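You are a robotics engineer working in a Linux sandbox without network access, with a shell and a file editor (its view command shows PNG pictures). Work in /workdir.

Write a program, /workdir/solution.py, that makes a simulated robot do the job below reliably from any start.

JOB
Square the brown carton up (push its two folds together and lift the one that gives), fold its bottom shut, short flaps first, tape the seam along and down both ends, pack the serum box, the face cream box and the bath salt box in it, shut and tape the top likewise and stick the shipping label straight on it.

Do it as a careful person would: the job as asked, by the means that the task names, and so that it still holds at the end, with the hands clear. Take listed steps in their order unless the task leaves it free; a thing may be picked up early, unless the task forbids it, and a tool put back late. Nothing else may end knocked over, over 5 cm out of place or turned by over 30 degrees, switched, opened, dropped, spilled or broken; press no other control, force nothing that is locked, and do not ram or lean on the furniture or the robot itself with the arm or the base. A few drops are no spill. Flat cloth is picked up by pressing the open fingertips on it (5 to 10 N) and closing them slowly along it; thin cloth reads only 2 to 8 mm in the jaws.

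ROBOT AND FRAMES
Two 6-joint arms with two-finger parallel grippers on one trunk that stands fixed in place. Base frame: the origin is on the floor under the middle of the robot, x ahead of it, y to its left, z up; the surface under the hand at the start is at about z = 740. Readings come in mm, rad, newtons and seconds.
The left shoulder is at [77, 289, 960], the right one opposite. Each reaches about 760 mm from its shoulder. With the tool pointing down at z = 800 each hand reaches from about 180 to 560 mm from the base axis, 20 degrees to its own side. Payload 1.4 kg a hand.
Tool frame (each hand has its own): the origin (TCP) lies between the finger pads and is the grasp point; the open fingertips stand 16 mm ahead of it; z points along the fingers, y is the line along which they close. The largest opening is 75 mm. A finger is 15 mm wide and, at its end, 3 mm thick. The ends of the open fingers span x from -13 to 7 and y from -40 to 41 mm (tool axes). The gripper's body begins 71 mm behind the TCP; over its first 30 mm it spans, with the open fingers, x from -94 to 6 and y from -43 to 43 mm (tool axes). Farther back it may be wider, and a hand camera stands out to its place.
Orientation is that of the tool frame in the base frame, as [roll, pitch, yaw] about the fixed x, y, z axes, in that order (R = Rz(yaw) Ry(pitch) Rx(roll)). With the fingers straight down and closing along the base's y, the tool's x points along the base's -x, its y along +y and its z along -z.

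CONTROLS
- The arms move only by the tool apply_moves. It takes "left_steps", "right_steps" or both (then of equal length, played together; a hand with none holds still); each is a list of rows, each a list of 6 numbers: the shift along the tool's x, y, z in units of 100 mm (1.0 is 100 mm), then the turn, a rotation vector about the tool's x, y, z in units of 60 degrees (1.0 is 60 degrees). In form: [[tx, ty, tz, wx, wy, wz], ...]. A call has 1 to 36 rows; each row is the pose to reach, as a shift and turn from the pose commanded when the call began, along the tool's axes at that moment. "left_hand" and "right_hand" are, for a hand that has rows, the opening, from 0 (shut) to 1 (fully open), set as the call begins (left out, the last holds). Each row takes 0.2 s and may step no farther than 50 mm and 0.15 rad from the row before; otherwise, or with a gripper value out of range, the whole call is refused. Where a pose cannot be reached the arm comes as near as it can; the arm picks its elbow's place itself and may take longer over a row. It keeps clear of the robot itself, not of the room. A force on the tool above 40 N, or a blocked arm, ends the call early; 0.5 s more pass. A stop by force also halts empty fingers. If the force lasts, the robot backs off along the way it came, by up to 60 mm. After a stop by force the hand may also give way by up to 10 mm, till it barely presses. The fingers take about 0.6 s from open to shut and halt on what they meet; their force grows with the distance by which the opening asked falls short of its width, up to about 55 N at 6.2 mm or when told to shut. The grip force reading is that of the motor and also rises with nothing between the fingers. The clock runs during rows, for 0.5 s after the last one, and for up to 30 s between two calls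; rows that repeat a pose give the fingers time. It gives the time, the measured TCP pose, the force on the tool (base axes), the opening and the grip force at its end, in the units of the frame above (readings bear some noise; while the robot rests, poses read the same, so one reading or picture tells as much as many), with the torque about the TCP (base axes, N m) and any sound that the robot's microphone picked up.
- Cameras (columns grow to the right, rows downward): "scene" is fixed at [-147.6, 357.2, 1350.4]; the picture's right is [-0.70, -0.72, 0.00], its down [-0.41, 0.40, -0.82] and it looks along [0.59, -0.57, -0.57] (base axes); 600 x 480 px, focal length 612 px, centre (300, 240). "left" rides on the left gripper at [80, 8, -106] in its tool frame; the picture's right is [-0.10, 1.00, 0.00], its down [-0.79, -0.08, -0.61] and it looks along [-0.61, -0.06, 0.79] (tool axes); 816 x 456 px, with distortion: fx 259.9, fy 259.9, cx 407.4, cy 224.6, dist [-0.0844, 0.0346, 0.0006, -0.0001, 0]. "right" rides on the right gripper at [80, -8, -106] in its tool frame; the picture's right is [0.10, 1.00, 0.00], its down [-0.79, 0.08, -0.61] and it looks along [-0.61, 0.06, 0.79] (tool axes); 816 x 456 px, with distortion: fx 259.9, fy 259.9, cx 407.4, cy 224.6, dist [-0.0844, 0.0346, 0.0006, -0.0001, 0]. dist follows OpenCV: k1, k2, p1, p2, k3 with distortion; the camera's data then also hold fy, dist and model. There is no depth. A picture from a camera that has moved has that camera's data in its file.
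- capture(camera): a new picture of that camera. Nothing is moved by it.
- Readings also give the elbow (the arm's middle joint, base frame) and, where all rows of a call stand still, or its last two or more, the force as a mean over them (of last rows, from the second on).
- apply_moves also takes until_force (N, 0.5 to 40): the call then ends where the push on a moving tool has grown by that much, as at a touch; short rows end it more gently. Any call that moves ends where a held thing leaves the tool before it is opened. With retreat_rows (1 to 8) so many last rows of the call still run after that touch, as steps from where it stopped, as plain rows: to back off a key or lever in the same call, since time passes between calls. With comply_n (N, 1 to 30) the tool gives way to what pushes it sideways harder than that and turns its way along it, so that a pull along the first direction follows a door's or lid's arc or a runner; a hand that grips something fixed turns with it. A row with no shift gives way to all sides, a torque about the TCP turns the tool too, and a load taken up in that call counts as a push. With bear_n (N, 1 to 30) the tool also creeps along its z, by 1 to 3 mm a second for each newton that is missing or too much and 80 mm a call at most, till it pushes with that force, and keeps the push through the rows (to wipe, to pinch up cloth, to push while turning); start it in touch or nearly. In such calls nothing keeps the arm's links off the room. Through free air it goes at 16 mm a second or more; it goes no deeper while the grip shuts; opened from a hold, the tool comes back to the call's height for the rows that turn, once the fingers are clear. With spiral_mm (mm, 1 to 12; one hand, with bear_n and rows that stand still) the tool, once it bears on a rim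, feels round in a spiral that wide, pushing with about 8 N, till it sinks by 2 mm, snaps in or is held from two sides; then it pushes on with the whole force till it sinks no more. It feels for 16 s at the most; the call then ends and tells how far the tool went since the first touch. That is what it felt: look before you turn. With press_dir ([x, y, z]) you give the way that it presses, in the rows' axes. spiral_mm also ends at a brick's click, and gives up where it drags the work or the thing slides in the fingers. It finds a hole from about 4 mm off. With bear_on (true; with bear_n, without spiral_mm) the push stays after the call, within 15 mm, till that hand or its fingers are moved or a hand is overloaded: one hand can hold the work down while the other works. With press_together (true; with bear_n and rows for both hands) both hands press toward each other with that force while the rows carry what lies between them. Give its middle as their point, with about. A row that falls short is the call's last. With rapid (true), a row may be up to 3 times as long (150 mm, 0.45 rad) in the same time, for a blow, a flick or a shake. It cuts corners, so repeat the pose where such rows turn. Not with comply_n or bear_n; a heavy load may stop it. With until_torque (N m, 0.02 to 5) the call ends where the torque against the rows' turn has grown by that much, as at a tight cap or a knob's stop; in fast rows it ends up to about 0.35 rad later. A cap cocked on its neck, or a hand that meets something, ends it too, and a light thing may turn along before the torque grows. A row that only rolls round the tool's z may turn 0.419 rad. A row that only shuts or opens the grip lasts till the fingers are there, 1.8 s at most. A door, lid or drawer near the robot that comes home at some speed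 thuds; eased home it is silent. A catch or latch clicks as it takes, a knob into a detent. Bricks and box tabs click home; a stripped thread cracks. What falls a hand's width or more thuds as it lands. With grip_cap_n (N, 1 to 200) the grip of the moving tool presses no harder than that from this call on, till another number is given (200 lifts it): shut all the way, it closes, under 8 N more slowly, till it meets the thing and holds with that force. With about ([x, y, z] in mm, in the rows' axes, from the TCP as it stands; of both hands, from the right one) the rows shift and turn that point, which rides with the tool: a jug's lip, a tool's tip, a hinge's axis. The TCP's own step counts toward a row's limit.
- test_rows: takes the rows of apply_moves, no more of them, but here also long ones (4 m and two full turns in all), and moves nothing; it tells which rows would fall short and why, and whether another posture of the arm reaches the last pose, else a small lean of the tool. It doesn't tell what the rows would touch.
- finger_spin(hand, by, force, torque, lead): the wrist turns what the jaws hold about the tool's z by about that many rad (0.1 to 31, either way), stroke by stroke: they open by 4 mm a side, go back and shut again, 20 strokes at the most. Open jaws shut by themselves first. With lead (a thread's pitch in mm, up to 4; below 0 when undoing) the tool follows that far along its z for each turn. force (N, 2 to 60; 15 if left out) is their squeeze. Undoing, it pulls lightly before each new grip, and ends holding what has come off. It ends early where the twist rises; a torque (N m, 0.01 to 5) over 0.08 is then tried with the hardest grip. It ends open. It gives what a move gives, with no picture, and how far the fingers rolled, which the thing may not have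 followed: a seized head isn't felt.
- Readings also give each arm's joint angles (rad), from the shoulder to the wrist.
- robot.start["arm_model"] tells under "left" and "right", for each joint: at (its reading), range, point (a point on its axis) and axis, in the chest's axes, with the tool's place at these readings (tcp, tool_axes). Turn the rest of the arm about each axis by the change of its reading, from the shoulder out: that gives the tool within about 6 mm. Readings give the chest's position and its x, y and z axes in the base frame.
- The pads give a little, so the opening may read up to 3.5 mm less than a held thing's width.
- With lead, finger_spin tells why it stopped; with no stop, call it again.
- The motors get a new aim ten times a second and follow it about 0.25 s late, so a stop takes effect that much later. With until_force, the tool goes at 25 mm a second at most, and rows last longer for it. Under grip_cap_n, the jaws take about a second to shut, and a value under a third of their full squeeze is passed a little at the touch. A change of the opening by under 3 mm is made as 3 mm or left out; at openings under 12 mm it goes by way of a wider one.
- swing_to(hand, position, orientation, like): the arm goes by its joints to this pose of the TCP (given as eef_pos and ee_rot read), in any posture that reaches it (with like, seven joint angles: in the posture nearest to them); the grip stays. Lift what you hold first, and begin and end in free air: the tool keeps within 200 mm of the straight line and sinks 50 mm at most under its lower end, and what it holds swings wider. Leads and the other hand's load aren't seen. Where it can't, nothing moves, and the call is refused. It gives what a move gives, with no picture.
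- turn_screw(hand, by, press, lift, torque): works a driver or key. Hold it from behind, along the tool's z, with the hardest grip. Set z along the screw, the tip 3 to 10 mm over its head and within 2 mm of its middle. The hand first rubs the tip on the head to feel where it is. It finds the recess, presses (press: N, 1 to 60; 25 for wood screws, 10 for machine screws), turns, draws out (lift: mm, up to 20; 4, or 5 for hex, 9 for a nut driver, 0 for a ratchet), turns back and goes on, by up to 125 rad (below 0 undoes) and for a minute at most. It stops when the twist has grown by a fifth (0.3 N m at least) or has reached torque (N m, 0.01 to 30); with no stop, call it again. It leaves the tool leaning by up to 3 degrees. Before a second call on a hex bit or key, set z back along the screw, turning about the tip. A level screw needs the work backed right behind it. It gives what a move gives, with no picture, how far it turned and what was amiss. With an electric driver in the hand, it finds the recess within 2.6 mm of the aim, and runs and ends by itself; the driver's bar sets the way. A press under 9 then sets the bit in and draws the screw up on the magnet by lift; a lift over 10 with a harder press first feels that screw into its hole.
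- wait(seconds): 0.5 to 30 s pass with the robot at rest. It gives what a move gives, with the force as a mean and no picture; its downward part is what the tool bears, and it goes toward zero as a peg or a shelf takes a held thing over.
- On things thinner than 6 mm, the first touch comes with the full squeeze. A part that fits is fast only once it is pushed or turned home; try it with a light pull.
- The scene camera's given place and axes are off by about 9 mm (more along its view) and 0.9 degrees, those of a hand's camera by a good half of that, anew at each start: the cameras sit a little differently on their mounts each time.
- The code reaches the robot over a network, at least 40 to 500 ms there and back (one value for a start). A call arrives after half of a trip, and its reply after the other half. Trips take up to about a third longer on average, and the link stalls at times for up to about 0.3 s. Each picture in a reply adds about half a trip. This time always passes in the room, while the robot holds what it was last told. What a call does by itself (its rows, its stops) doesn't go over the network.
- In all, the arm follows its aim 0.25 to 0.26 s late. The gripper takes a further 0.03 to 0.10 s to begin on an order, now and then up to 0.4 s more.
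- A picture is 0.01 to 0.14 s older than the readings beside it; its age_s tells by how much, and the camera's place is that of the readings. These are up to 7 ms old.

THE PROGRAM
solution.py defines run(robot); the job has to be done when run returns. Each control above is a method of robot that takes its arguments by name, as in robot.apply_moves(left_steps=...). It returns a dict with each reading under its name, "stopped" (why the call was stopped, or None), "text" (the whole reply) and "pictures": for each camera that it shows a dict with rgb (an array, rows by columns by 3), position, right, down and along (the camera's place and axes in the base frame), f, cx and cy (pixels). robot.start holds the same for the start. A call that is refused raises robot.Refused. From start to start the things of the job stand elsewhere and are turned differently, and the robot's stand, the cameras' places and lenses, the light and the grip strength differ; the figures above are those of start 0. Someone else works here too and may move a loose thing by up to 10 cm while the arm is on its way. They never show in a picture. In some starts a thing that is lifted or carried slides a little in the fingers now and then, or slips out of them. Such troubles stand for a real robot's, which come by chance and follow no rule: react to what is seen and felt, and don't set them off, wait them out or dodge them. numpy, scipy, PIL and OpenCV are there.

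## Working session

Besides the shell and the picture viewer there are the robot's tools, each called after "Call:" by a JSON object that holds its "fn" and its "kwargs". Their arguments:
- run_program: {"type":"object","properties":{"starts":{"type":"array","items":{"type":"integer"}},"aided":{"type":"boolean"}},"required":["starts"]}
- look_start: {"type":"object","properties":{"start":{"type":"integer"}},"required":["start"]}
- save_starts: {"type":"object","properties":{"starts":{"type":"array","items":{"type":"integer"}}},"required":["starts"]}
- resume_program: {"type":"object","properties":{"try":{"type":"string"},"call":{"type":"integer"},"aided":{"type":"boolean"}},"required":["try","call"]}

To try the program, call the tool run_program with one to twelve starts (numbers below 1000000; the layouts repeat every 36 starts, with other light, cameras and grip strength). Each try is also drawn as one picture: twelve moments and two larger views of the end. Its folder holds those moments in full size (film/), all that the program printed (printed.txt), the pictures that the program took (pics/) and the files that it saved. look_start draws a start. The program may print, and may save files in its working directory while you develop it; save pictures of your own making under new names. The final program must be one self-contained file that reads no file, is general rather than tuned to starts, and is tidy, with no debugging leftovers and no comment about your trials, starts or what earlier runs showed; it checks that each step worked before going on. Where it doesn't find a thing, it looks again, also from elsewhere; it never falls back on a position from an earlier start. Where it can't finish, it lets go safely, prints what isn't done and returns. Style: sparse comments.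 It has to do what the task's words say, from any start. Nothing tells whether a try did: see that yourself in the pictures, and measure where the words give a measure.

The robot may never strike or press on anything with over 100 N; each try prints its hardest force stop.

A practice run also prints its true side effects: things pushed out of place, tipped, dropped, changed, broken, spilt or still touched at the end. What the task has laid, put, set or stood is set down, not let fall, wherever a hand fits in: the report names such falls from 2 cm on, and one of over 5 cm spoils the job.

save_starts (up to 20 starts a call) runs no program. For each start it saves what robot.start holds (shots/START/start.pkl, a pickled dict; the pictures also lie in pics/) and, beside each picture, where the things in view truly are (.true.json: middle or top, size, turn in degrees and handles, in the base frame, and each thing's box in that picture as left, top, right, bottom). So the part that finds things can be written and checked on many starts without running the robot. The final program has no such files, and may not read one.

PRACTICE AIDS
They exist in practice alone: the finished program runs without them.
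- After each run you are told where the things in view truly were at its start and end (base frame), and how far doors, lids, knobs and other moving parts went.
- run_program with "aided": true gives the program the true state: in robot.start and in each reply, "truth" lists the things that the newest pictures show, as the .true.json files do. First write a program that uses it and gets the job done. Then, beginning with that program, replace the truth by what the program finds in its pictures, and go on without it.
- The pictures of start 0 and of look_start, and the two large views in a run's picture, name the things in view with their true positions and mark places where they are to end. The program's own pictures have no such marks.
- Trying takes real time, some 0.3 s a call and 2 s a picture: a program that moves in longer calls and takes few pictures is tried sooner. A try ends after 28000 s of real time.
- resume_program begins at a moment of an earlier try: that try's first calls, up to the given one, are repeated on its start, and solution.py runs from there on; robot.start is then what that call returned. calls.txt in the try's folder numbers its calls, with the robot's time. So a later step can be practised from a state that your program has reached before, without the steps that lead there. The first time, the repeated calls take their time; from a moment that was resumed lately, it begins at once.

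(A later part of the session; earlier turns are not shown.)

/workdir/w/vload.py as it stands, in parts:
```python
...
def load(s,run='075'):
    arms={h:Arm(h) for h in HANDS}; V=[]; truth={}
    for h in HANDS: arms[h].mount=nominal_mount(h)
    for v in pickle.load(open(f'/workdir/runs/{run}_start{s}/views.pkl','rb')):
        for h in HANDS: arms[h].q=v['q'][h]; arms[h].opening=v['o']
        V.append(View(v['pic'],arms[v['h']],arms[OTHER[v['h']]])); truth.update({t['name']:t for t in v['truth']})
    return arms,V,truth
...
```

```bash
cd /workdir; cat lib/h_square.py lib/f_turn.py
```

```text
from g_pack import *


# ---------------------------------------------------------------- squaring the carton up

FLAT_MIDDLE = pose([75, 0, 0])
FLAT_BALLS = ground_balls(-110, 260, -126, 126)
RISING_ANGLES = np.array([0.0, 30, 60, 99])
# The fold's angle and the push on it, along and down. Past upright, only the push down keeps the carton from sliding.
CREASING = np.array([[80, 3.2, 1.5], [90, 2.8, 4], [99, 1.9, 7.5], [108, 1, 7], [117, 0.3, 6.5], [126, 0, 6], [136, 0, 6.5]])
OVER = np.array([14.0, 0, 56])


def backing_poses():
    """The left fingertips on the table at the near fold, in the flat carton's frame."""
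    tilt, pitch, twist = grid_of((32, 40), (0, 12), (-15, 0, 15)).T
    R = rot(Z, twist) @ rot(X, pitch) @ rot(Y, -tilt) @ frame(-Z, -Y)
    return touching(np.array([[-134.0, 0, 35], [-112, 0, 0]]), Z, R[:, None]), -0.01 * (tilt + pitch + np.abs(twist))


FOLD_TURNS = grid_of((0, 12, 24, 34), (-12, 0, 12))
AT_FOLD = (rot(Z, FOLD_TURNS[:, 1]) @ rot(X, FOLD_TURNS[:, 0]))[:, None] @ frame(-Z, -Y)


def lifting_poses(angles):
    """The shut right fingertips at the far fold as it rises."""
    a = np.radians(angles)
    tips = np.c_[112 + 150 * np.cos(a) + np.interp(angles, [0, 15], [0, 3]), 0 * a, np.maximum(150 * np.sin(a) - 2.5, 2)]
    return touching(tips, Z, np.broadcast_to(AT_FOLD, (len(AT_FOLD), len(a), 3, 3)))


def straddling_poses(angles):
    """The open right hand astride that fold, one finger behind it and one on top."""
    a, R = np.radians(angles), rot(Y, 18) @ AT_FOLD
    behind = np.c_[114 + 150 * np.cos(a) - 23 / np.tan(np.maximum(a, 1.25)), 0 * a, 150 * np.sin(a) - 19]
    outer = np.sign(R[..., :1, 1]) * R[..., 1]
    return touching(behind - 37.5 * outer, Z, np.broadcast_to(R, (len(R), len(a), 3, 3)))


def between(a, b, steps):
    """Places of the flat carton on its way from a to each of b, turning about its middle."""
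    a, b = (np.r_["-1", p[..., :2] + 75 * heading(p[..., 2])[..., :2], p[..., 2:]] for p in (a, b))
    P = a + np.linspace(0, 1, steps)[:, None] * (b - a)[..., None, :]
    return P - 75 * heading(P[..., 2])


class Squarer(Packer):
    def square_ways(self, places, *but):
        ways = []
        rising = np.concatenate([lifting_poses(RISING_ANGLES), shifted(straddling_poses(np.array([26.0, 80, 136])), np.outer([1, 0, 0], OVER))], 1)
        for arm, (local, bonus) in ((self.left, backing_poses()), (self.right, (rising, -0.01 * np.abs(FOLD_TURNS).sum(1)))):
            T = (placed(places)[..., None, None, :, :] @ local).reshape(-1, local.shape[1], 4, 4)
            w = Ways(arm, T, 0.0, len(T))
            w.bonus, w.size = bonus[w.index % len(local)], len(local)
            ways.append(w.clear("room", self.things("flat carton", *but), 20, slice(2)))
        return ways

    def flat_margins(self, P, *but):
        """How well the carton can be squared up at each of these places."""
        support = np.minimum(P[:, 0] - 85, np.minimum(P[:, 0] - 135 * heading(P[:, 2])[:, 0], P[:, 0] + 200 * heading(P[:, 2])[:, 0]) - 10)
        room = clearance(moved_balls(placed(P), ground_balls(-175, 100, -126, 126, 55)), self.things("flat carton", *but))
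        return np.min([w.by_group(len(P), w.size) for w in self.square_ways(P, *but)] + [1 + (support - self.edge) / 30, room / 15], 0)

    def tip_margin(self, p, *but):
        return self.tip_ways(p, ON_FLAPS, "flat carton", *but).margin() + 0.2

    def flat_place(self):
        """The best place for squaring the carton up and tipping it, and its margin."""
        now, best = self.places["flat carton"], np.array([480.0, -240, -82])
        for steps in (grid_of(range(-50, 51, 25), range(-125, 151, 25), range(-16, 17, 8)), grid_of(*[range(-16, 17, 8)] * 2, range(-6, 7, 3))):
            P = np.r_[[now], best + steps]
            path = moved_balls(placed(between(now, P, 5)), FLAT_BALLS)
            gaps = clearance(path, self.things(*MOVABLE))
            margin = np.minimum(self.flat_margins(P, *SIZES), 1 + np.min(gaps - np.minimum(gaps[:, :1], 20), 1) / 18)
            in_the_way = sum(clearance(path, [outline(name, self.places[name])]).min(1) < 10 for name in SIZES)
            in_the_way += sum(np.linalg.norm(P[:, :2] - 170 * heading(P[:, 2])[:, :2] - self.places[name][:2], axis=1) < 105 for name in SIZES)
            cost = 0.03 * in_the_way + np.linalg.norm((P - now) * [1, 1, 2], axis=1) / 2000 + np.abs(P[:, 2] + 75) / 400
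            cost[0] -= 0.15
            short = np.argsort(cost - np.minimum(margin, 1.05))[:40]
            margin[short] = np.minimum(margin[short], [self.tip_margin(p, *SIZES) for p in P[short]])
            i = short[np.argmin((cost - np.minimum(margin, 1.05))[short])]
            best = P[i]
        trace('flat', now, best, margin[i])  #D
        return best, margin[i]

    def drag_ways(self, hand, path, spots):
        points = [(placed(path) @ np.r_[u, v, 11, 1])[:, :3] for u, v in spots]
        w = Ways(self.arms[hand], np.concatenate([fingertip_paths(p, np.tile(Z, (len(p), 1)), facing=0.6) for p in points]))
        w.bonus -= 0.8 * w.T[:, 0, 2, 2]
        return w.clear("room", self.things("flat carton"), 20).slope([outline("flat carton", p) for p in path], range(len(path)), 0.1)

    def drag(self, goal):
        """Slides the flat carton under the fingertips: with both hands, which turns it too, or else with the right."""
        now = self.places["flat carton"]
        path = between(now, goal, 4)
        ways = [self.drag_ways("left", path, [(-75, -25), (-75, 25), (-30, 0)]), self.drag_ways("right", path, [(225, 0), (170, 0)])]
        if min(w.margin() for w in ways) > 0.35:
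            paths = dict(zip(HANDS, best_pair(*ways, (0, -1))))
        else:
            path = between(now, path[-1] + 75 * (heading(goal[2]) - heading(now[2])) + (now - goal) * Z, 4)
            paths = dict(right=self.drag_ways("right", path, [(75, 0)]).best())
        above = {"left": resting_pose("left"), **{h: shifted(T[0], 45 * Z) for h, T in paths.items()}}
        self.approach("flat carton", lambda: self.travel(self.around(), dict.fromkeys(paths, 0), **above), list(paths), 25)
        self.go(mm=12, rows=3, **{h: [T[0], (T[0], -6 * Z)] for h, T in paths.items()})
        pull = {h: 2 * unit(T[-1][:3, 3] - T[0][:3, 3] + 1e-3) for h, T in paths.items()}
        self.go(mm=14, hold=2, **{h: [(K, pull[h] - 6 * Z) for K in T[1:-1]] + [(T[-1], -6 * Z)] for h, T in paths.items()})
        self.show('dragged')  #D
        self.places["flat carton"] = path[-1]
        self.go(rows=2, **{h: [T[-1], shifted(T[-1], 45 * Z)] for h, T in paths.items()})

    def arrange(self):
        """Makes room: the gun and the boxes go aside, and the flat carton to where both hands reach its folds."""
        self.leftmost = max(self.places[name][1] for name in SIZES)
        self.gun_home = self.places["gun"]
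        self.move_gun(self.parking())
        self.choose_stand()
        (goal, margin), now = self.flat_place(), self.places["flat carton"]
        zone = lambda p, middle, half: (placed(p) @ pose([*middle, 0]), np.array([*half, 60.0]))
        zones = [zone(goal, (-160, 0), (88, 95)), zone(goal, (50, 0), (225, 140)), zone(self.stand, (0, 0), (150, 115)),
                 zone(self.lying_place(*MOVABLE), (0, -32), (150, 130))]
        self.clear_away(zones + [zone(p, (75, 0), (193, 134)) for p in between(now, goal, 5)[1:]])

        def well_placed():
            p = self.places["flat carton"]
            return np.linalg.norm((p - goal) * [1, 1, 2]) < 9 or min(self.flat_margins(p[None])[0], self.tip_margin(p)) > min(0.7, 0.6 * margin)

        self.persist(lambda: self.drag(goal), lambda: self.locate("flat carton"), well_placed, 5)

    def crack(self, back, lifted, u):
        """Pushes the folds together in short shoves, ever harder, until the far one gives and rises along its arc."""
        fold = pose(self.right.at[:3, 3], lifted(0)[:3, :3])
        slip = (fold[:3, 3] - lifted(0)[:3, 3]) @ u * u
        backing = lambda force: (back, force * u - (4 + force / 8) * Z)
        shove = lambda force, lift: (shifted(fold, lift * Z), (0.5 + force * lift / 370) * Z - force * u)
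        self.go(rows=2, left=[backing(8), backing(13)], right=[shove(8, 8), shove(13, 18)])
        for peak in (26, 30, 33):
            steps = [(0.75 * peak, 22), (peak, 27), (peak, 33), (12, 38)]
            self.go(mm=20, left=[backing(force) for force, _ in steps] + [backing(5), backing(4)],
                    right=[shove(*step) for step in steps] + [(shifted(lifted(a), slip), self.raising(a, u, 4.5)) for a in (24, 40)])
            self.show(f'shove {peak}')  #D
            behind = (self.right.at[:3, 3] - self.right.goal[:3, 3]) @ u
            if behind < -16:
                raise Failed("the fingers slip off the fold")
            if behind < 18:
                return slip
            self.go(rows=3, left=backing(13), right=shove(13, 18))
        self.go(rows=2, left=[backing(5)], right=[shove(5, 0), fold])
        raise Failed("the folds do not give")

    @staticmethod
    def raising(angle, u, force):
        return -force * unit(u * (220 + 150 * np.cos(np.radians(angle))) + 150 * np.sin(np.radians(angle)) * Z)

    def square(self):
        """Pushes the two folds together, lifts the far one and takes it past upright, since the creases spring back."""
        flat = self.carton is None
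        place, first = (self.places["flat carton"], 0.0) if flat else (self.carton.state[:3], 90 - self.carton.shear)
        F, u = placed(place), heading(place[2])
        left, right = self.square_ways(place[None])
        above, back = left.best()
        right.best()
        lifted, astride = (lambda angle, poses=poses: F @ poses(np.array([angle], float))[right.index[0], 0] for poses in (lifting_poses, straddling_poses))
        over = lambda: shifted(astride(max(first - 10, 12)), spun(F, OVER))
        near = dict(left=above, right=shifted(lifted(0), 24 * u + 35 * Z) if flat else over())
        go = lambda: self.travel(self.around(), dict(left=0, right=0 if flat else 75), **near)
        self.approach("flat carton", go, HANDS, 7) if flat else self.approach_carton(go, HANDS)
        self.go(mm=12, left=[shifted(back, -22 * u), (shifted(back, -22 * u), -4 * Z)], right=shifted(near["right"], -35 * flat * Z))
        if flat:
            self.go(rows=4, hold=1, left=(back, 4 * u - 5 * Z), right=(lifted(0), -5 * u))
            self.show('touch')  #D
            back = pose(self.left.at[:3, 3], back[:3, :3])
            F, first = shifted(F, self.crack(back, lifted, u)), 36.0
            self.carton = Lying(np.r_[F[:2, 3], place[2]], ON_FLAPS)
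            del self.places["flat carton"]
            self.go(left=(back, 2 * u - 4 * Z), right=[(lifted(a), self.raising(a, u, 3)) for a in (55, 70, 85, 99)] +
                    [shifted(lifted(a), 6 * u) for a in (85, 70, 55, 42)] + [shifted(lifted(first), 25 * u), over()])
        self.go(rows=2, grips=dict(right=75), left=(back, 2 * u - 4 * Z), right=[over(), shifted(over(), -OVER[2] * Z)])
        self.show('astride')  #D
        keys = [(astride(angle), -along * u - down * Z) for angle, along, down in CREASING]
        self.go(mm=20, right=[(astride(a), self.raising(a, u, 2.5)) for a in np.arange(max(first - 8, 14), 75, 12)] + [k for k in keys[:3]])
        self.show('99')  #D
        self.go(left=[shifted(back, 10 * Z - 10 * u), shifted(back, 70 * Z - 55 * u), shifted(back, 150 * Z - 130 * u)])
        self.go(mm=14, hold=1, right=keys[3:])
        self.show('136')  #D
        self.call("wait", seconds=self.creasing)
        self.creasing += 8
        self.go(mm=20, right=[(T, 0.6 * force) for T, force in keys[-2:2:-1]] + [astride(97), shifted(astride(92), 20 * u + 55 * Z)])

    def track_squared(self):
        c = self.carton
        if c is None:
            return self.locate("flat carton")
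        views = self.sight(corners(*c.bulk()[0], 25))
        self.carton, share, _ = self.likeliest(views, [c, *c.variants()], 80, 15)
        if share < 0.58:
            self.places["flat carton"], self.carton = c.state[:3], None
            if not self.spot("flat carton", views, 130, 30):
                self.carton = Lying(self.places.pop("flat carton"), ON_FLAPS)
                self.track()

    def square_up(self):
        self.arrange()
        self.creasing = 9.0
        self.persist(self.square, self.track_squared, lambda: self.carton and self.carton.shear < 4)
        self.stand_up()
from d_tape import *


# ---------------------------------------------------------------- turning and shifting the carton

MOVABLE = ("flat carton", *SIZES)
CORNERS = np.array([[x, y, z] for x in (-113.5, 113.5) for y in (-78.5, 78.5) for z in (-54, 126)])
# Places of the standing carton at which both arms can fold and tape it, the handiest first.
STANDS = np.array([[460, -205, -57], [455, -225, -59], [448, -243, -61], [440, -260, -63], [428, -275, -64.0]])


def rolled(yaw, roll):
    """The carton's axes; at a roll of 90 it stands bottom up, at 180 it lies open to the robot."""
    return rot(heading(yaw), -roll) @ np.column_stack([heading(yaw), -Z, heading(yaw + 90)])


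def resting(corners, R):
    return TABLE - (corners @ R.T)[:, 2].min()


def ground_balls(u0, u1, v0, v1, up=10.0):
    """Small spheres along the outline of a rectangle."""
    P = pieces(rectangle(u0, u1, v0, v1, up))[0]
    return np.c_[P, np.full(len(P), 5.0)]


class Turner(Taper):
    def choose_stand(self):
        gap = clearance(moved_balls(placed(STANDS), ground_balls(-114, 114, -79, 79)), self.things(*MOVABLE))
        self.stand = STANDS[np.argmax(np.minimum(gap, 50) - 3 * np.arange(len(STANDS)))]
        trace('stand', self.stand, gap)  #D

    def tip_ways(self, place, rim, *but):
        """The hand's way from the upper flap of the lying carton: through the air, and then about the carton's foot."""
        grid = grid_of((8, 16, 24, 34), range(-45, 46, 15), (1, -1), (-15, 0, 15))
        first, skew, flip, aside = grid[grid[:, 1] * grid[:, 2] >= -15].T
        foot = np.array([0, -78.5, TABLE + 50 - rim])
        start, end = (np.r_[(p[:2] + (rolled(p[2], roll) @ foot)[:2]), p[2]] for p, roll in ((place, 180), (self.stand, 270)))
        keys = []
        for roll, bend, share, lift in ((0, 0, 0, 0), (0, 0.7 * first, 0, 0), (first + 2, 0, 0.1, 22), (38 + first / 4, 0, 0.65, 32), (56, 0, 1, 20),
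                                        (62, 0, 1, -1), (77, -4, 1, -1), (90, -10, 1, -1)):
            x, y, yaw = start + (end - start) * share
            K, D, H = (rolled(yaw, 180 + a + 0 * first) for a in (roll, roll + bend, np.maximum(roll + bend, first)))
            R = rot(H[:, :, 1], skew) @ frame(-H[:, :, 2], -flip[:, None] * H[:, :, 0])
            T = pose([x, y, TABLE + lift] + K @ ([0, 76.75, 50.5] - foot) + 58 * D[:, :, 2] + aside[:, None] * K[:, :, 0], R)
            keys += [T] if keys else [T @ pose([0, 0, -55]), T]
        w = Ways(self.right, np.stack(keys, 1), 40)
        w.bonus -= (0.015 * first + 0.005 * np.abs(skew) + 0.005 * np.abs(aside))[w.index]
        return w.clear("room", self.room(*but), 25)

    def tip_up(self):
        """Takes the lying carton by its upper flap and stands it up, that flap on top."""
        c = self.carton
        T = self.tip_ways(c.state[:3], c.rim).best()
        self.approach_carton(lambda: self.reach("right", T[0], 46), ["right"])
        self.go(mm=15, right=T[1])
        self.go(rows=3, hold=1, grips=dict(right=0), options=dict(grip_cap_n=30), right=T[1:3])
        self.show('gripped')  #D
        self.go(mm=16, rad=0.08, hold=1, right=[(K, f * Z) for K, f in zip(T[3:], (1.5, 1.5, 1.5, 0, -1, -3))])
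        self.show('stands')  #D
        self.carton = Carton(self.stand, c.rim)
        self.go(grips=dict(right=40), hold=3, options=dict(grip_cap_n=200), right=T[-1])
        self.go(mm=20, right=T[-1] @ pose([0, 0, -65]))

    def lying_place(self, *but):
        """Where the carton can be laid down and taken up again."""
        P = grid_of(np.arange(max(self.edge + 135, 440), 545, 20), np.arange(-300, -110, 30), (-90, -78, -65))
        margin = np.minimum(clearance(moved_balls(placed(P), ground_balls(-125, 125, -140, 75)), self.things(*but)) / 30, 1.2)
        cost = np.linalg.norm(P - self.stand, axis=1) / 500
        for i in np.flatnonzero(margin > 0.5 * margin.max()):
            margin[i] = min(margin[i], self.tip_ways(P[i], ON_BOTTOM, *but).margin())
        trace('lying', P[np.argmax(margin - cost)], margin[np.argmax(margin - cost)])  #D
        return P[np.argmax(margin - cost)]

    def lay_over(self, place, squeeze=5.0):
        """Pinches both end walls and rolls the carton away from the robot onto its side."""
        c, pivot, yaw = self.carton, np.array([0.0, 50.0, 6.0]), place[2]
        end = place[:2] + (rolled(yaw, 180) @ pivot)[:2]
        stages = [(c.centre + (rolled(c.yaw, 90) @ pivot)[:2], c.yaw, 90, 0)]
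        stages += [(end + s * heading(yaw + 90)[:2], yaw, roll, push)
                   for roll, s, push in ((90, -105, 0), (108, -105, 0.3), (128, -58, 1), (150, 8, 1), (165, 12, 0.3), (180, 0, 0.3))]
        P = np.array([np.r_[p, resting(CORNERS - pivot, rolled(y, roll))] for p, y, roll, _ in stages])
        yaws, rolls, push = np.array([s[1:] for s in stages], float).T
        walls = [box(p + rolled(y, r) @ ([0, 0, 36] - pivot), rolled(y, r), [113.5, 85, 95]) for p, y, r in zip(P, yaws, rolls)]
        along = np.interp(rolls, [90, 140, 180], [-0.6, 0.4, 0])
        turns = np.array([rot(Z, k * (yaws - yaw)) @ rot(heading(yaw), -a * along) for k in (1, 0.6) for a in (0, 20, 40)])
        paths, out = {}, {h: -SIDE[h] * heading(yaws) for h in HANDS}
        for h, n in out.items():
            w = Ways(self.arms[h], fingertip_paths(P + 113.5 * n, n, turns, 0.2))
            w.margins["corner"] = np.abs(dot(w.T[..., :3, 1], n)).min(1) / 0.4
            w.bonus += 0.6 * rotvec(w.T[:, 1, :3, :3] @ np.swapaxes(w.T[:, 3, :3, :3], 1, 2)) @ heading(yaw)
            paths[h] = w.slope(walls, range(len(P))).clear("room", self.room(), 20).best()
        near = {h: shifted(T[0], 30 * out[h][0]) for h, T in paths.items()}
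        self.approach_carton(lambda: self.travel(self.around(), dict.fromkeys(HANDS, 0), **near), HANDS)
        self.go(mm=12, **{h: shifted(T[0], 3 * out[h][0]) for h, T in paths.items()})
        keys = {h: [(T, -squeeze * n - p * Z) for T, n, p in zip(paths[h], out[h], push)] for h in HANDS}
        self.go(rows=4, hold=1, **{h: k[0] for h, k in keys.items()})
        self.show('pinch')  #D
        self.carton = Lying(place, ON_BOTTOM)
        self.go(mm=16, hold=1, **{h: k[1:] for h, k in keys.items()})
        self.show('lying')  #D
        self.go(rows=3, **{h: [T[-1], shifted(T[-1], 30 * out[h][-1] + 10 * Z)] for h, T in paths.items()})

    def stand_up(self):
        lying = self.carton
        self.persist(self.tip_up, lambda: self.track(lying), lambda: not isinstance(self.carton, Lying))

    def turn_over(self):
        standing, place = self.carton, self.lying_place()
        self.persist(lambda: self.lay_over(place), lambda: self.track(standing), lambda: isinstance(self.carton, Lying))
        self.stand_up()
```

```bash
cd /workdir; for s in 1 30; do echo "=== $s"; sed -n '/taping its bottom/,$p' runs/080_start$s/log.txt | cut -c1-200 | head -70; done
```

```text
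=== 1
[145] t=362.3 real=758 cpu=113    ===== taping its bottom
[148] spot gun 50 [348, -617, 30] err [2, -5, 1] [0.74, 46.0, 0.47]
[150] t=382.9 gun gripped | l p=[299,379,980] e=[-1,-1,0]/0 W=[0,0,0] o=0.0 | r p=[312,-661,766] e=[2,-1,4]/1 W=[0,0,-1] o=21.8
    way left l:reac1.3,trun7.8,gun1.9,room7.1
[153] confirm [-1, 3, 0] 0.9 55 true [0, 3, 0]
[155] t=392.0 held | l p=[410,-151,930] e=[-8,1,-5]/2 W=[1,0,-14] o=27.2 | r p=[314,-661,849] e=[5,-1,7]/1 W=[0,0,0] o=21.8
[157] up roller 114 10 11 beta 85
   # 158  heard: rip
[158] over roller 44 -6 13 beta 87
    way left l:reac2.7,trun8.0,gun0.3,slop2.1,room6.8
   # 162  right hand out of reach, approached as far as the arm can: row 32 (row 32: the arm would meet the other arm; short by 6.0 mm and 0.017 rad) heard: rip, rip, rip, rip, rip
    RETRY a pose is out of reach
   # 167  heard: snap
    way left l:reac1.5,trun8.0,othe4.8,room5.7
    way right r:reac1.8,trun3.7,othe3.3,room3.1
[174] t=439.0 track Carton [463, -215, -56, 3, 91, 88, 82, 86] err [3, -3, 1, 2, -1, -3, -9, -4] 0.55 151 4
    way left l:reac1.5,trun8.0,othe3.8,room5.7
    way right r:reac1.6,trun3.6,othe2.2,room3.4
[177] t=449.1 track Carton [464, -214, -57, 1, 89, 88, 84, 70] err [3, -2, 0, 0, -3, -3, -7, -20] 0.51 367 4
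    TRUTH USED
[179] spot gun 50 [353, -621, 30] err [3, -4, 1] [0.71, 44.0, 0.46]
[181] t=472.3 gun gripped | l p=[301,382,982] e=[1,2,2]/0 W=[0,0,-1] o=0.0 | r p=[312,-661,759] e=[-2,2,-3]/1 W=[0,0,1] o=21.8
    way left l:reac1.6,trun7.8,gun1.9,room7.1
[184] confirm [0, 1, -1] 0.49 54 true [0, 0, 0]
[186] t=481.4 held | l p=[402,-133,931] e=[-17,14,-4]/5 W=[3,-4,-17] o=26.9 | r p=[318,-664,843] e=[4,-1,1]/0 W=[-1,0,0] o=21.8
[188] up roller 122 9 7 beta 85
   # 189  heard: rip
[189] over roller 48 -2 13 beta 88
    way left l:reac2.9,trun8.0,gun0.3,slop2.1,room6.7
   # 193  right hand out of reach, approached as far as the arm can: row 32 (row 32: the arm would meet the other arm; short by 8.0 mm and 0.017 rad) heard: rip, rip, rip, rip
    RETRY a pose is out of reach
   # 198  heard: snap
    way left l:reac1.6,trun8.0,othe4.9,room5.7
    way right r:reac2.5,trun8.0,othe1.9,room5.7
[205] t=528.2 track Carton [464, -214, -55, 3, 92, 91, 83, 91] err [3, -2, 2, 2, 0, 0, -8, 0] 0.54 153 4
    way left l:reac1.5,trun8.0,othe3.9,room5.7
    way right r:reac1.9,trun8.0,othe2.2,room5.7
[208] t=538.8 track Carton [464, -214, -56, 4, 92, 92, 81, 62] err [3, -2, 0, 2, 0, 1, -10, -28] 0.48 360 4
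    TRUTH USED
[210] spot gun 50 [356, -625, 30] err [3, -3, 1] [0.72, 44.0, 0.45]
[212] t=556.5 gun gripped | l p=[297,378,978] e=[-3,-2,-2]/0 W=[0,0,1] o=0.0 | r p=[318,-666,760] e=[1,1,-2]/0 W=[-1,0,1] o=21.8
    way left l:reac1.7,trun7.8,gun1.9,room7.1
[215] confirm [4, 1, 0] 0.49 53 true [0, 0, 0]
[217] t=565.5 held | l p=[402,-134,931] e=[-16,13,-4]/4 W=[3,-3,-17] o=26.6 | r p=[321,-666,842] e=[4,1,0]/1 W=[-2,0,1] o=21.8
   # 219  heard: rip
[219] up roller 116 9 12 beta 86
   # 220  heard: rip
[220] over roller 47 -3 11 beta 88
    way left l:reac2.9,trun8.0,gun0.3,slop2.1,room6.7
   # 224  right hand out of reach, approached as far as the arm can: row 32 (row 32: the arm would meet the other arm; short by 8.0 mm and 0.017 rad) heard: rip, rip, rip, rip
    RETRY a pose is out of reach
   # 229  heard: snap
    way left l:reac1.6,trun8.0,othe4.9,room5.7
    way right r:reac2.5,trun8.0,othe1.9,room5.7
[236] t=612.2 track Carton [465, -214, -55, 3, 92, 91, 81, 89] err [3, -2, 2, 2, 0, 0, -9, -1] 0.54 153 4
    way left l:reac1.6,trun8.0,othe3.9,room5.7
    way right r:reac1.9,trun8.0,othe2.2,room5.7
[239] t=622.1 track Carton [465, -213, -56, 3, 92, 91, 80, 89] err [3, -1, 1, 2, 0, 0, -11, -1] 0.53 291 4
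    way left l:reac2.0,trun8.0,othe7.2,room5.7
    way right r:reac1.4,trun1.8,othe8.6,room5.7
[242] t=641.4 track Carton [464, -214, -57, 1, 92, 91, 83, 85] err [2, -3, 0, 0, 0, 0, -7, -5] 0.48 486 4
[244] spot gun 50 [356, -625, 30] err [3, -2, 1] [0.71, 37.0, 0.42]
[246] t=669.8 gun gripped | l p=[294,379,982] e=[-6,-1,2]/0 W=[1,0,-2] o=0.0 | r p=[316,-668,761] e=[-1,-1,-1]/0 W=[0,0,0] o=21.8
    way left l:reac1.2,trun7.9,gun1.9,room7.1
[249] confirm [-1, 3, -1] 0.46 55 true [-2, 3, 1]
[251] t=678.8 held | l p=[407,-140,931] e=[-16,9,-3]/4 W=[2,-3,-16] o=26.9 | r p=[320,-668,841] e=[3,-1,-1]/0 W=[-1,0,0] o=21.8
   # 253  heard: rip
[253] up roller 115 12 10 beta 85
   # 254  heard: rip, rip
[254] over roller 46 -4 11 beta 88
=== 30
[133] t=302.0 real=648 cpu=92    ===== taping its bottom
[135] spot gun 50 [327, -560, 30] err [1, -3, 1] [0.71, 42.0, 0.36]
[137] t=321.3 gun gripped | l p=[300,379,980] e=[0,-1,0]/0 W=[0,0,0] o=0.0 | r p=[290,-603,767] e=[2,0,5]/1 W=[1,0,-2] o=21.8
    way left l:reac2.7,trun7.4,gun1.9,room7.1
[140] confirm [-1, 1, 0] 0.85 55 true [0, 0, 0]
[142] t=329.7 held | l p=[405,-134,930] e=[-4,2,-5]/1 W=[0,0,-14] o=26.6 | r p=[292,-603,851] e=[4,0,9]/1 W=[1,0,-1] o=21.8
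   # 144  heard: rip, rip
[144] up roller 99 6 10 beta 87
   # 145  heard: rip
[145] over roller 44 -6 9 beta 87
    way left l:reac3.5,trun8.0,gun0.3,slop2.4,room7.2
   # 149  right hand out of reach, approached as far as the arm can: row 34 (row 34: the arm would meet the other arm; short by 12.0 mm and 0.017 rad) heard: rip, rip, rip, rip, rip
    RETRY a pose is out of reach
   # 154  heard: snap
    way left l:reac2.2,trun7.1,othe2.7,room5.6
    way right r:reac2.0,trun2.5,othe1.6,room2.9
[161] t=377.0 track Carton [454, -202, -57, 2, 94, 95, 71, 87] err [2, -1, -1, 0, 0, -1, -19, -4] 0.57 159 4
    TRUTH USED
[163] spot gun 50 [324, -558, 31] err [0, -3, 1] [0.69, 36.0, 0.33]
[165] t=393.3 gun gripped | l p=[298,378,979] e=[-2,-2,-1]/0 W=[0,0,1] o=0.0 | r p=[285,-600,760] e=[0,1,-2]/0 W=[0,0,1] o=21.8
    way left l:reac2.7,trun7.4,gun1.9,room7.1
[168] confirm [2, 3, 0] 0.54 52 true [0, 0, 0]
[170] t=401.6 held | l p=[396,-121,931] e=[-13,15,-4]/4 W=[2,-3,-17] o=27.4 | r p=[286,-600,842] e=[1,0,0]/0 W=[0,0,0] o=21.8
   # 172  heard: rip
[172] up roller 119 8 8 beta 85
   # 173  heard: rip, rip
[173] over roller 49 -1 11 beta 87
    way left l:reac3.5,trun8.0,gun0.3,slop2.4,room7.2
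   # 177  right hand out of reach, approached as far as the arm can: row 34 (row 34: the arm would meet the other arm; short by 9.0 mm and 0.017 rad) heard: rip, rip, rip, rip
    RETRY a pose is out of reach
   # 182  heard: snap
    way left l:reac2.2,trun7.1,othe2.7,room5.6
    way right r:reac2.0,trun2.5,othe1.6,room2.9
[189] t=448.8 track Carton [477, -187, -57, 2, 94, 95, 92, 93] err [25, 13, 0, 0, 0, 0, 1, 2] 0.55 159 4
    TRUTH USED
[191] spot gun 50 [321, -557, 31] err [0, -3, 0] [0.68, 35.0, 0.33]
[193] t=466.6 gun gripped | l p=[298,379,980] e=[-2,-1,0]/0 W=[0,0,0] o=0.0 | r p=[282,-599,760] e=[0,1,-2]/0 W=[0,0,1] o=21.8
    way left l:reac2.7,trun7.4,gun1.9,room7.1
[196] confirm [3, 3, 0] 0.61 52 true [0, 0, 0]
[198] t=475.1 held | l p=[397,-126,931] e=[-12,10,-4]/4 W=[2,-2,-16] o=26.6 | r p=[284,-599,845] e=[1,1,3]/0 W=[0,0,0] o=21.8
   # 200  heard: rip, rip
[200] up roller 121 8 11 beta 85
   # 201  heard: rip
[201] over roller 49 -4 11 beta 88
    way left l:reac3.5,trun8.0,gun0.3,slop2.4,room7.2
   # 205  right hand out of reach, approached as far as the arm can: row 34 (row 34: the arm would meet the other arm; short by 9.0 mm and 0.017 rad) heard: rip, rip, rip, rip, rip
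    RETRY a pose is out of reach
   # 210  heard: snap
    way left l:reac2.2,trun7.1,othe2.7,room5.6
    way right r:reac2.0,trun2.5,othe1.6,room2.9
[217] t=521.9 track Carton [458, -205, -57, 1, 94, 95, 71, 88] err [2, -1, -1, 0, 0, 0, -19, -2] 0.6 161 4
    TRUTH USED
[219] spot gun 50 [319, -555, 32] err [0, -3, 1] [0.67, 35.0, 0.33]
[221] t=539.5 gun gripped | l p=[299,379,980] e=[-1,-1,0]/0 W=[0,0,0] o=0.0 | r p=[280,-597,759] e=[-1,1,-3]/0 W=[-1,0,1] o=21.8
    way left l:reac2.6,trun7.5,gun1.9,room7.1
[224] confirm [2, 2, 0] 0.65 52 true [0, 0, 0]
[226] t=547.9 held | l p=[401,-129,931] e=[-13,10,-4]/3 W=[2,-2,-16] o=27.0 | r p=[282,-598,843] e=[1,1,1]/0 W=[0,0,0] o=21.8
   # 228  heard: rip, rip
[228] up roller 124 10 9 beta 85
   # 229  heard: rip
[229] over roller 47 -3 11 beta 88
    way left l:reac3.4,trun8.0,gun0.2,slop2.4,room7.2
   # 233  right hand out of reach, approached as far as the arm can: row 34 (row 34: the arm would meet the other arm; short by 10.0 mm and 0.017 rad) heard: rip, rip, rip, rip
    RETRY a pose is out of reach
   # 238  heard: snap
    way left l:reac2.2,trun7.1,othe2.7,room5.6
    way right r:reac2.1,trun2.7,othe1.6,room2.9
[245] t=594.5 track Carton [464, -208, -57, 1, 83, 66, 83, 15] err [2, 0, -1, 0, -11, -29, -8, -75] 0.52 202 4
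    TRUTH USED
taping its bottom failed: it did not work in several tries
```

```bash
cd /workdir; ls runs/080_start1 | head -80 | tr '\n' ' '; ls runs/080_start1/film; cat runs/080_start1/calls.txt | sed -n 150,170p | cut -c1-200; cat w/t_meet.py; ls start0 start0/pics; ls shots/1
```

```text
calls.txt film film.png log.txt log100_track.pkl log104_confirm.pkl log110_track.pkl log113_confirm.pkl log121_track.pkl log123_confirm.pkl log133_track.pkl log135_confirm.pkl log145_track.pkl log148_spot.pkl log153_confirm.pkl log174_track.pkl log177_track.pkl log179_spot.pkl log184_confirm.pkl log205_track.pkl log208_track.pkl log210_spot.pkl log215_confirm.pkl log236_track.pkl log239_track.pkl log242_track.pkl log244_spot.pkl log249_confirm.pkl log270_track.pkl log274_spot.pkl log283_spot.pkl log28_survey.pkl log30_spot.pkl log39_spot.pkl log41_spot.pkl log52_spot.pkl log59_spot.pkl log62_spot.pkl log77_track.pkl log80_confirm.pkl log90_track.pkl log92_confirm.pkl pics printed.txt solution.py state0.pkl state100.pkl state104.pkl state110.pkl state113.pkl state121.pkl state123.pkl state133.pkl state135.pkl state145.pkl state148.pkl state153.pkl state174.pkl state177.pkl state179.pkl state184.pkl state205.pkl state208.pkl state210.pkl state215.pkl state236.pkl state239.pkl state242.pkl state244.pkl state249.pkl state270.pkl state272.pkl state274.pkl state28.pkl state283.pkl state30.pkl state39.pkl state41.pkl state52.pkl state59.pkl 00_0s.png
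01_28s.png
02_79s.png
03_106s.png
04_135s.png
05_180s.png
06_245s.png
07_307s.png
08_383s.png
09_494s.png
10_622s.png
11_757s.png
150 382.9 s apply_moves
151 384.6 s apply_moves
152 388.4 s apply_moves
153 388.5 s capture
154 390.8 s apply_moves
155 392.0 s apply_moves
156 398.2 s apply_moves
157 401.3 s apply_moves
158 404.4 s apply_moves
159 406.4 s apply_moves
160 408.1 s apply_moves
161 409.8 s apply_moves
162 416.9 s apply_moves
163 417.7 s swing_to
164 419.0 s apply_moves
165 420.7 s apply_moves
166 422.3 s apply_moves
167 429.4 s apply_moves
168 431.4 s apply_moves
169 432.5 s apply_moves
170 434.4 s apply_moves
import sys; sys.path.insert(0,'/workdir/lib')
from dev import *
class D(Dry):
    def play(s,paths,grips=None,hold=0,fast=False,**o):
        q={h:a.aim for h,a in s.arms.items()}
        n=max([len(p) for p in paths.values()]+[0]); out=[]
        for i in range(n):
            for h,p in paths.items(): q[h]=p[min(i,len(p)-1)][0]
            A,B=(s.arms[h].balls(q[h]) for h in HANDS)
            d=np.linalg.norm(A[:,None,:3]-B[None,:,:3],axis=-1)-A[:,None,3]-B[None,:,3]
            k=np.unravel_index(d.argmin(),d.shape); out.append(f'{i+1}:{d.min():.0f}({k[0]},{k[1]})')
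            if i==6: print('  at',[R0(s.arms[h].tool(q[h])[:3,3]) for h in HANDS],[R0(np.degrees(q[h])) for h in HANDS],[R0(links(h,q[h])[0][2]) for h in HANDS])
        print('[',s.n+1,']',list(paths),*out)
        super().play(paths,grips,hold,fast,**o)
    def spot(s,*a,**k): return True
for st in ('076_start9/state42','076_start22/state42'):
    j=D(Stub()).resume(st)
    j.approach=lambda *a,**k: None
    goal=j.flat_place(); j.drag(goal); j.locate('flat carton')
print(len(hand_balls(0)))
start0:
pics

start0/pics:
000_left.json
000_left.png
000_right.json
000_right.png
000_scene.json
000_scene.png
pics
start.pkl
```

```bash
cd /workdir; python - <<'E'
import pickle
s=pickle.load(open('shots/1/start.pkl','rb'))
print(s.keys())
import json
print(json.dumps(s['arm_model'])[:3000])
print(s['text'][:3000])
E
cat shots/1/pics/000_scene.true.json | python -c "
import json,sys
d=json.load(sys.stdin)
for t in (d if isinstance(d,list) else d.get('things',d)): print(t)
" | cut -c1-400
```

```text
dict_keys(['stopped', 'text', 't', 'left_eef_pos', 'left_ee_rot', 'left_contact_force', 'left_wrist_torque', 'left_opening', 'left_gripper_force', 'left_joint angles', 'left_elbow', 'right_eef_pos', 'right_ee_rot', 'right_contact_force', 'right_wrist_torque', 'right_opening', 'right_gripper_force', 'right_joint angles', 'right_elbow', 'chest position', 'chest axes', 'pictures', 'arm_model'])
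{"left": {"at": [-0.54873, 0.09844, 0.0, 1.82387, 1.22313, 1.5804, -0.54402], "range": [[-2.58309, 3.01942], [-1.53589, 2.05949], [0.0, 0.0], [0.03491, 3.05433], [-1.53589, 1.53589], [0.03491, 3.10669], [-2.05949, 2.05949]], "point": [[60.0, 300.0, -40.9], [77.1, 310.4, 0.0], [77.1, 310.4, 0.0], [99.2, 323.9, 262.7], [313.1, 454.7, 234.7], [346.5, 475.2, 160.5], [312.5, 454.8, 125.4]], "axis": [[0.0, 0.0, -1.0], [-0.5216, 0.8532, 0.0], [0.0, 0.0, 0.0], [-0.5216, 0.8532, 0.0], [-0.5216, 0.8532, 0.0], [0.8532, 0.5216, -0.0039], [0.0083, -0.0061, 0.9999]], "slides": [false, false, false, false, false, false, false], "tcp": [267.4, 455.4, -5.3], "tool_axes": [[-1.0, -0.0047, 0.0083], [-0.0047, 1.0, 0.0061], [-0.0083, 0.0061, -0.9999]]}, "right": {"at": [0.33388, 0.30316, 0.0, 1.56399, 1.26536, 1.56277, 0.33126], "range": [[-2.58309, 3.01942], [-1.53589, 2.05949], [0.0, 0.0], [0.03491, 3.05433], [-1.53589, 1.53589], [0.03491, 3.10669], [-2.05949, 2.05949]], "point": [[60.0, -300.0, -40.9], [78.9, -293.4, 0.0], [78.9, -293.4, 0.0], [153.4, -267.6, 252.0], [391.3, -185.1, 237.8], [429.2, -171.9, 164.2], [392.1, -184.5, 128.5]], "axis": [[0.0, 0.0, 1.0], [-0.3277, 0.9448, 0.0], [0.0, 0.0, 0.0], [-0.3277, 0.9448, 0.0], [-0.3277, 0.9448, 0.0], [-0.9447, -0.3277, -0.009], [0.0059, 0.0106, -0.9999]], "slides": [false, false, false, false, false, false, false], "tcp": [348.9, -183.2, -2.8], "tool_axes": [[-1.0, -0.0026, -0.0059], [-0.0027, 0.9999, 0.0106], [0.0059, 0.0106, -0.9999]]}}
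t: 0.0
left_eef_pos: [267.3, 455.4, 954.8]
left_ee_rot: [3.135, -0.009, -3.137]
left_contact_force: [0.3, 0.7, 0.4]
left_wrist_torque: [-0.01, 0.01, 0.03]
left_opening: 75.0
left_gripper_force: 0.0
left_joint angles: [-0.548, 0.098, 0.0, 1.824, 1.223, 1.58, -0.545]
left_elbow: [98.9, 324.0, 1222.9]
right_eef_pos: [349.1, -183.3, 957.1]
right_ee_rot: [3.131, 0.005, -3.138]
right_contact_force: [0.4, -0.6, -0.2]
right_wrist_torque: [0.01, -0.02, 0.03]
right_opening: 75.0
right_gripper_force: 0.1
right_joint angles: [0.333, 0.304, 0.0, 1.564, 1.265, 1.562, 0.332]
right_elbow: [153.0, -268.0, 1211.9]
chest position: [0.0, 0.0, 959.8]
chest axes: [[1.0, 0.0, 0.0], [0.0, 1.0, 0.0], [0.0, 0.0, 1.0]]
{'name': 'brown carton', 'centre': [495.0, -163.0, 742.0], 'size': [220.0, 101.0, 4.0], 'yaw': -113.0, 'tilt': 0, 'foot_top_z': [740.0, 743.0], 'box': [252, 273, 355, 314]}
{'name': 'serum box', 'centre': [397.0, 130.0, 759.0], 'size': [110.0, 38.0, 38.0], 'yaw': 49.0, 'tilt': 0, 'foot_top_z': [740.0, 778.0], 'box': [225, 386, 304, 438]}
{'name': 'brown carton inside', 'top': [454.0, -146.0, 818.0], 'size': [208.0, 138.0], 'yaw': -113.0}
{'name': 'face cream box', 'centre': [464.0, 243.0, 760.0], 'size': [56.0, 56.0, 41.0], 'yaw': -100.0, 'tilt': 0, 'foot_top_z': [740.0, 781.0], 'box': [150, 416, 209, 461]}
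{'name': 'bath salt box', 'centre': [500.0, 99.0, 756.0], 'size': [85.0, 50.0, 32.0], 'yaw': 76.0, 'tilt': 0, 'foot_top_z': [740.0, 772.0], 'box': [193, 335, 256, 397]}
{'name': 'shipping label', 'centre': [662.0, 141.0, 815.0], 'size': [76.0, 114.0, 0.0], 'yaw': -75.0, 'tilt': 0, 'foot_top_z': [814.0, 816.0], 'box': [80, 288, 168, 344]}
{'name': 'brown carton back bottom flap', 'centre': [356.0, -267.0, 751.0], 'handles': [[315.0, -289.0, 751.0]], 'moves': 'turns', 'axis': [-0.38, -0.92, 0.0], 'pivot': [391.0, -282.0, 751.0], 'now': 0.0, 'shut_open': [90.0, 0.0], 'box': [355, 225, 473, 301]}
{'name': 'brown carton front bottom flap', 'centre': [413.0, -129.0, 742.0], 'handles': [[400.0, -85.0, 742.0]], 'moves': 'turns', 'axis': [0.38, 0.92, 0.0], 'pivot': [449.0, -144.0, 742.0], 'now': 0.0, 'shut_open': [90.0, 0.0], 'box': [284, 274, 409, 344]}
{'name': 'brown carton right bottom flap', 'centre': [346.0, -301.0, 744.0], 'handles': [[328.0, -268.0, 744.0]], 'moves': 'turns', 'axis': [0.38, 0.92, -0.03], 'pivot': [381.0, -316.0, 744.0], 'now': -0.0, 'shut_open': [90.0, 0.0]}
{'name': 'brown carton left bottom flap', 'centre': [430.0, -98.0, 748.0], 'handles': [[394.0, -109.0, 749.0]], 'moves': 'turns', 'axis': [-0.38, -0.92, 0.03], 'pivot': [466.0, -113.0, 748.0], 'now': 0.0, 'shut_open': [90.0, 0.0], 'box': [282, 272, 376, 341]}
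{'name': 'brown carton back wall', 'centre': [438.0, -301.0, 751.0], 'moves': 'turns', 'axis': [-0.92, 0.38, 0.0], 'pivot': [396.0, -403.0, 749.0], 'now': 178.0, 'shut_open': [90.0, 0.0], 'box': [321, 194, 447, 274]}
{'name': 'brown carton left wall', 'centre': [509.0, -131.0, 748.0], 'moves': 'turns', 'axis': [-0.92, 0.38, 0.0], 'pivot': [480.0, -200.0, 749.0], 'now': 2.0, 'shut_open': [90.0, 0.0], 'box': [253, 240, 351, 311]}
{'name': 'brown carton back top flap', 'centre': [520.0, -335.0, 751.0], 'handles': [[547.0, -347.0, 751.0]], 'moves': 'turns', 'axis': [0.38, 0.92, 0.0], 'pivot': [485.0, -321.0, 751.0], 'now': 0.0, 'shut_open': [90.0, 0.0], 'box': [301, 175, 411, 238]}
{'name': 'brown carton front top flap', 'centre': [577.0, -197.0, 742.0], 'handles': [[605.0, -208.0, 742.0]], 'moves': 'turns', 'axis': [-0.38, -0.92, 0.0], 'pivot': [542.0, -182.0, 742.0], 'now': 0.0, 'shut_open': [90.0, 0.0], 'box': [234, 217, 321, 275]}
{'name': 'brown carton left top flap', 'centre': [587.0, -163.0, 748.0], 'handles': [[615.0, -175.0, 748.0]], 'moves': 'turns', 'axis': [0.38, 0.92, -0.03], 'pivot': [552.0, -148.0, 748.0], 'now': 0.0, 'shut_open': [90.0, 0.0], 'box': [235, 217, 321, 275]}
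{'name': 'red tape gun', 'centre': [493.0, -529.0, 769.0], 'size': [307.0, 125.0, 58.0], 'yaw': 16.0, 'tilt': 0, 'foot_top_z': [740.0, 798.0], 'handles': [[408.0, -571.0, 769.0]], 'box': [351, 112, 492, 171]}
```

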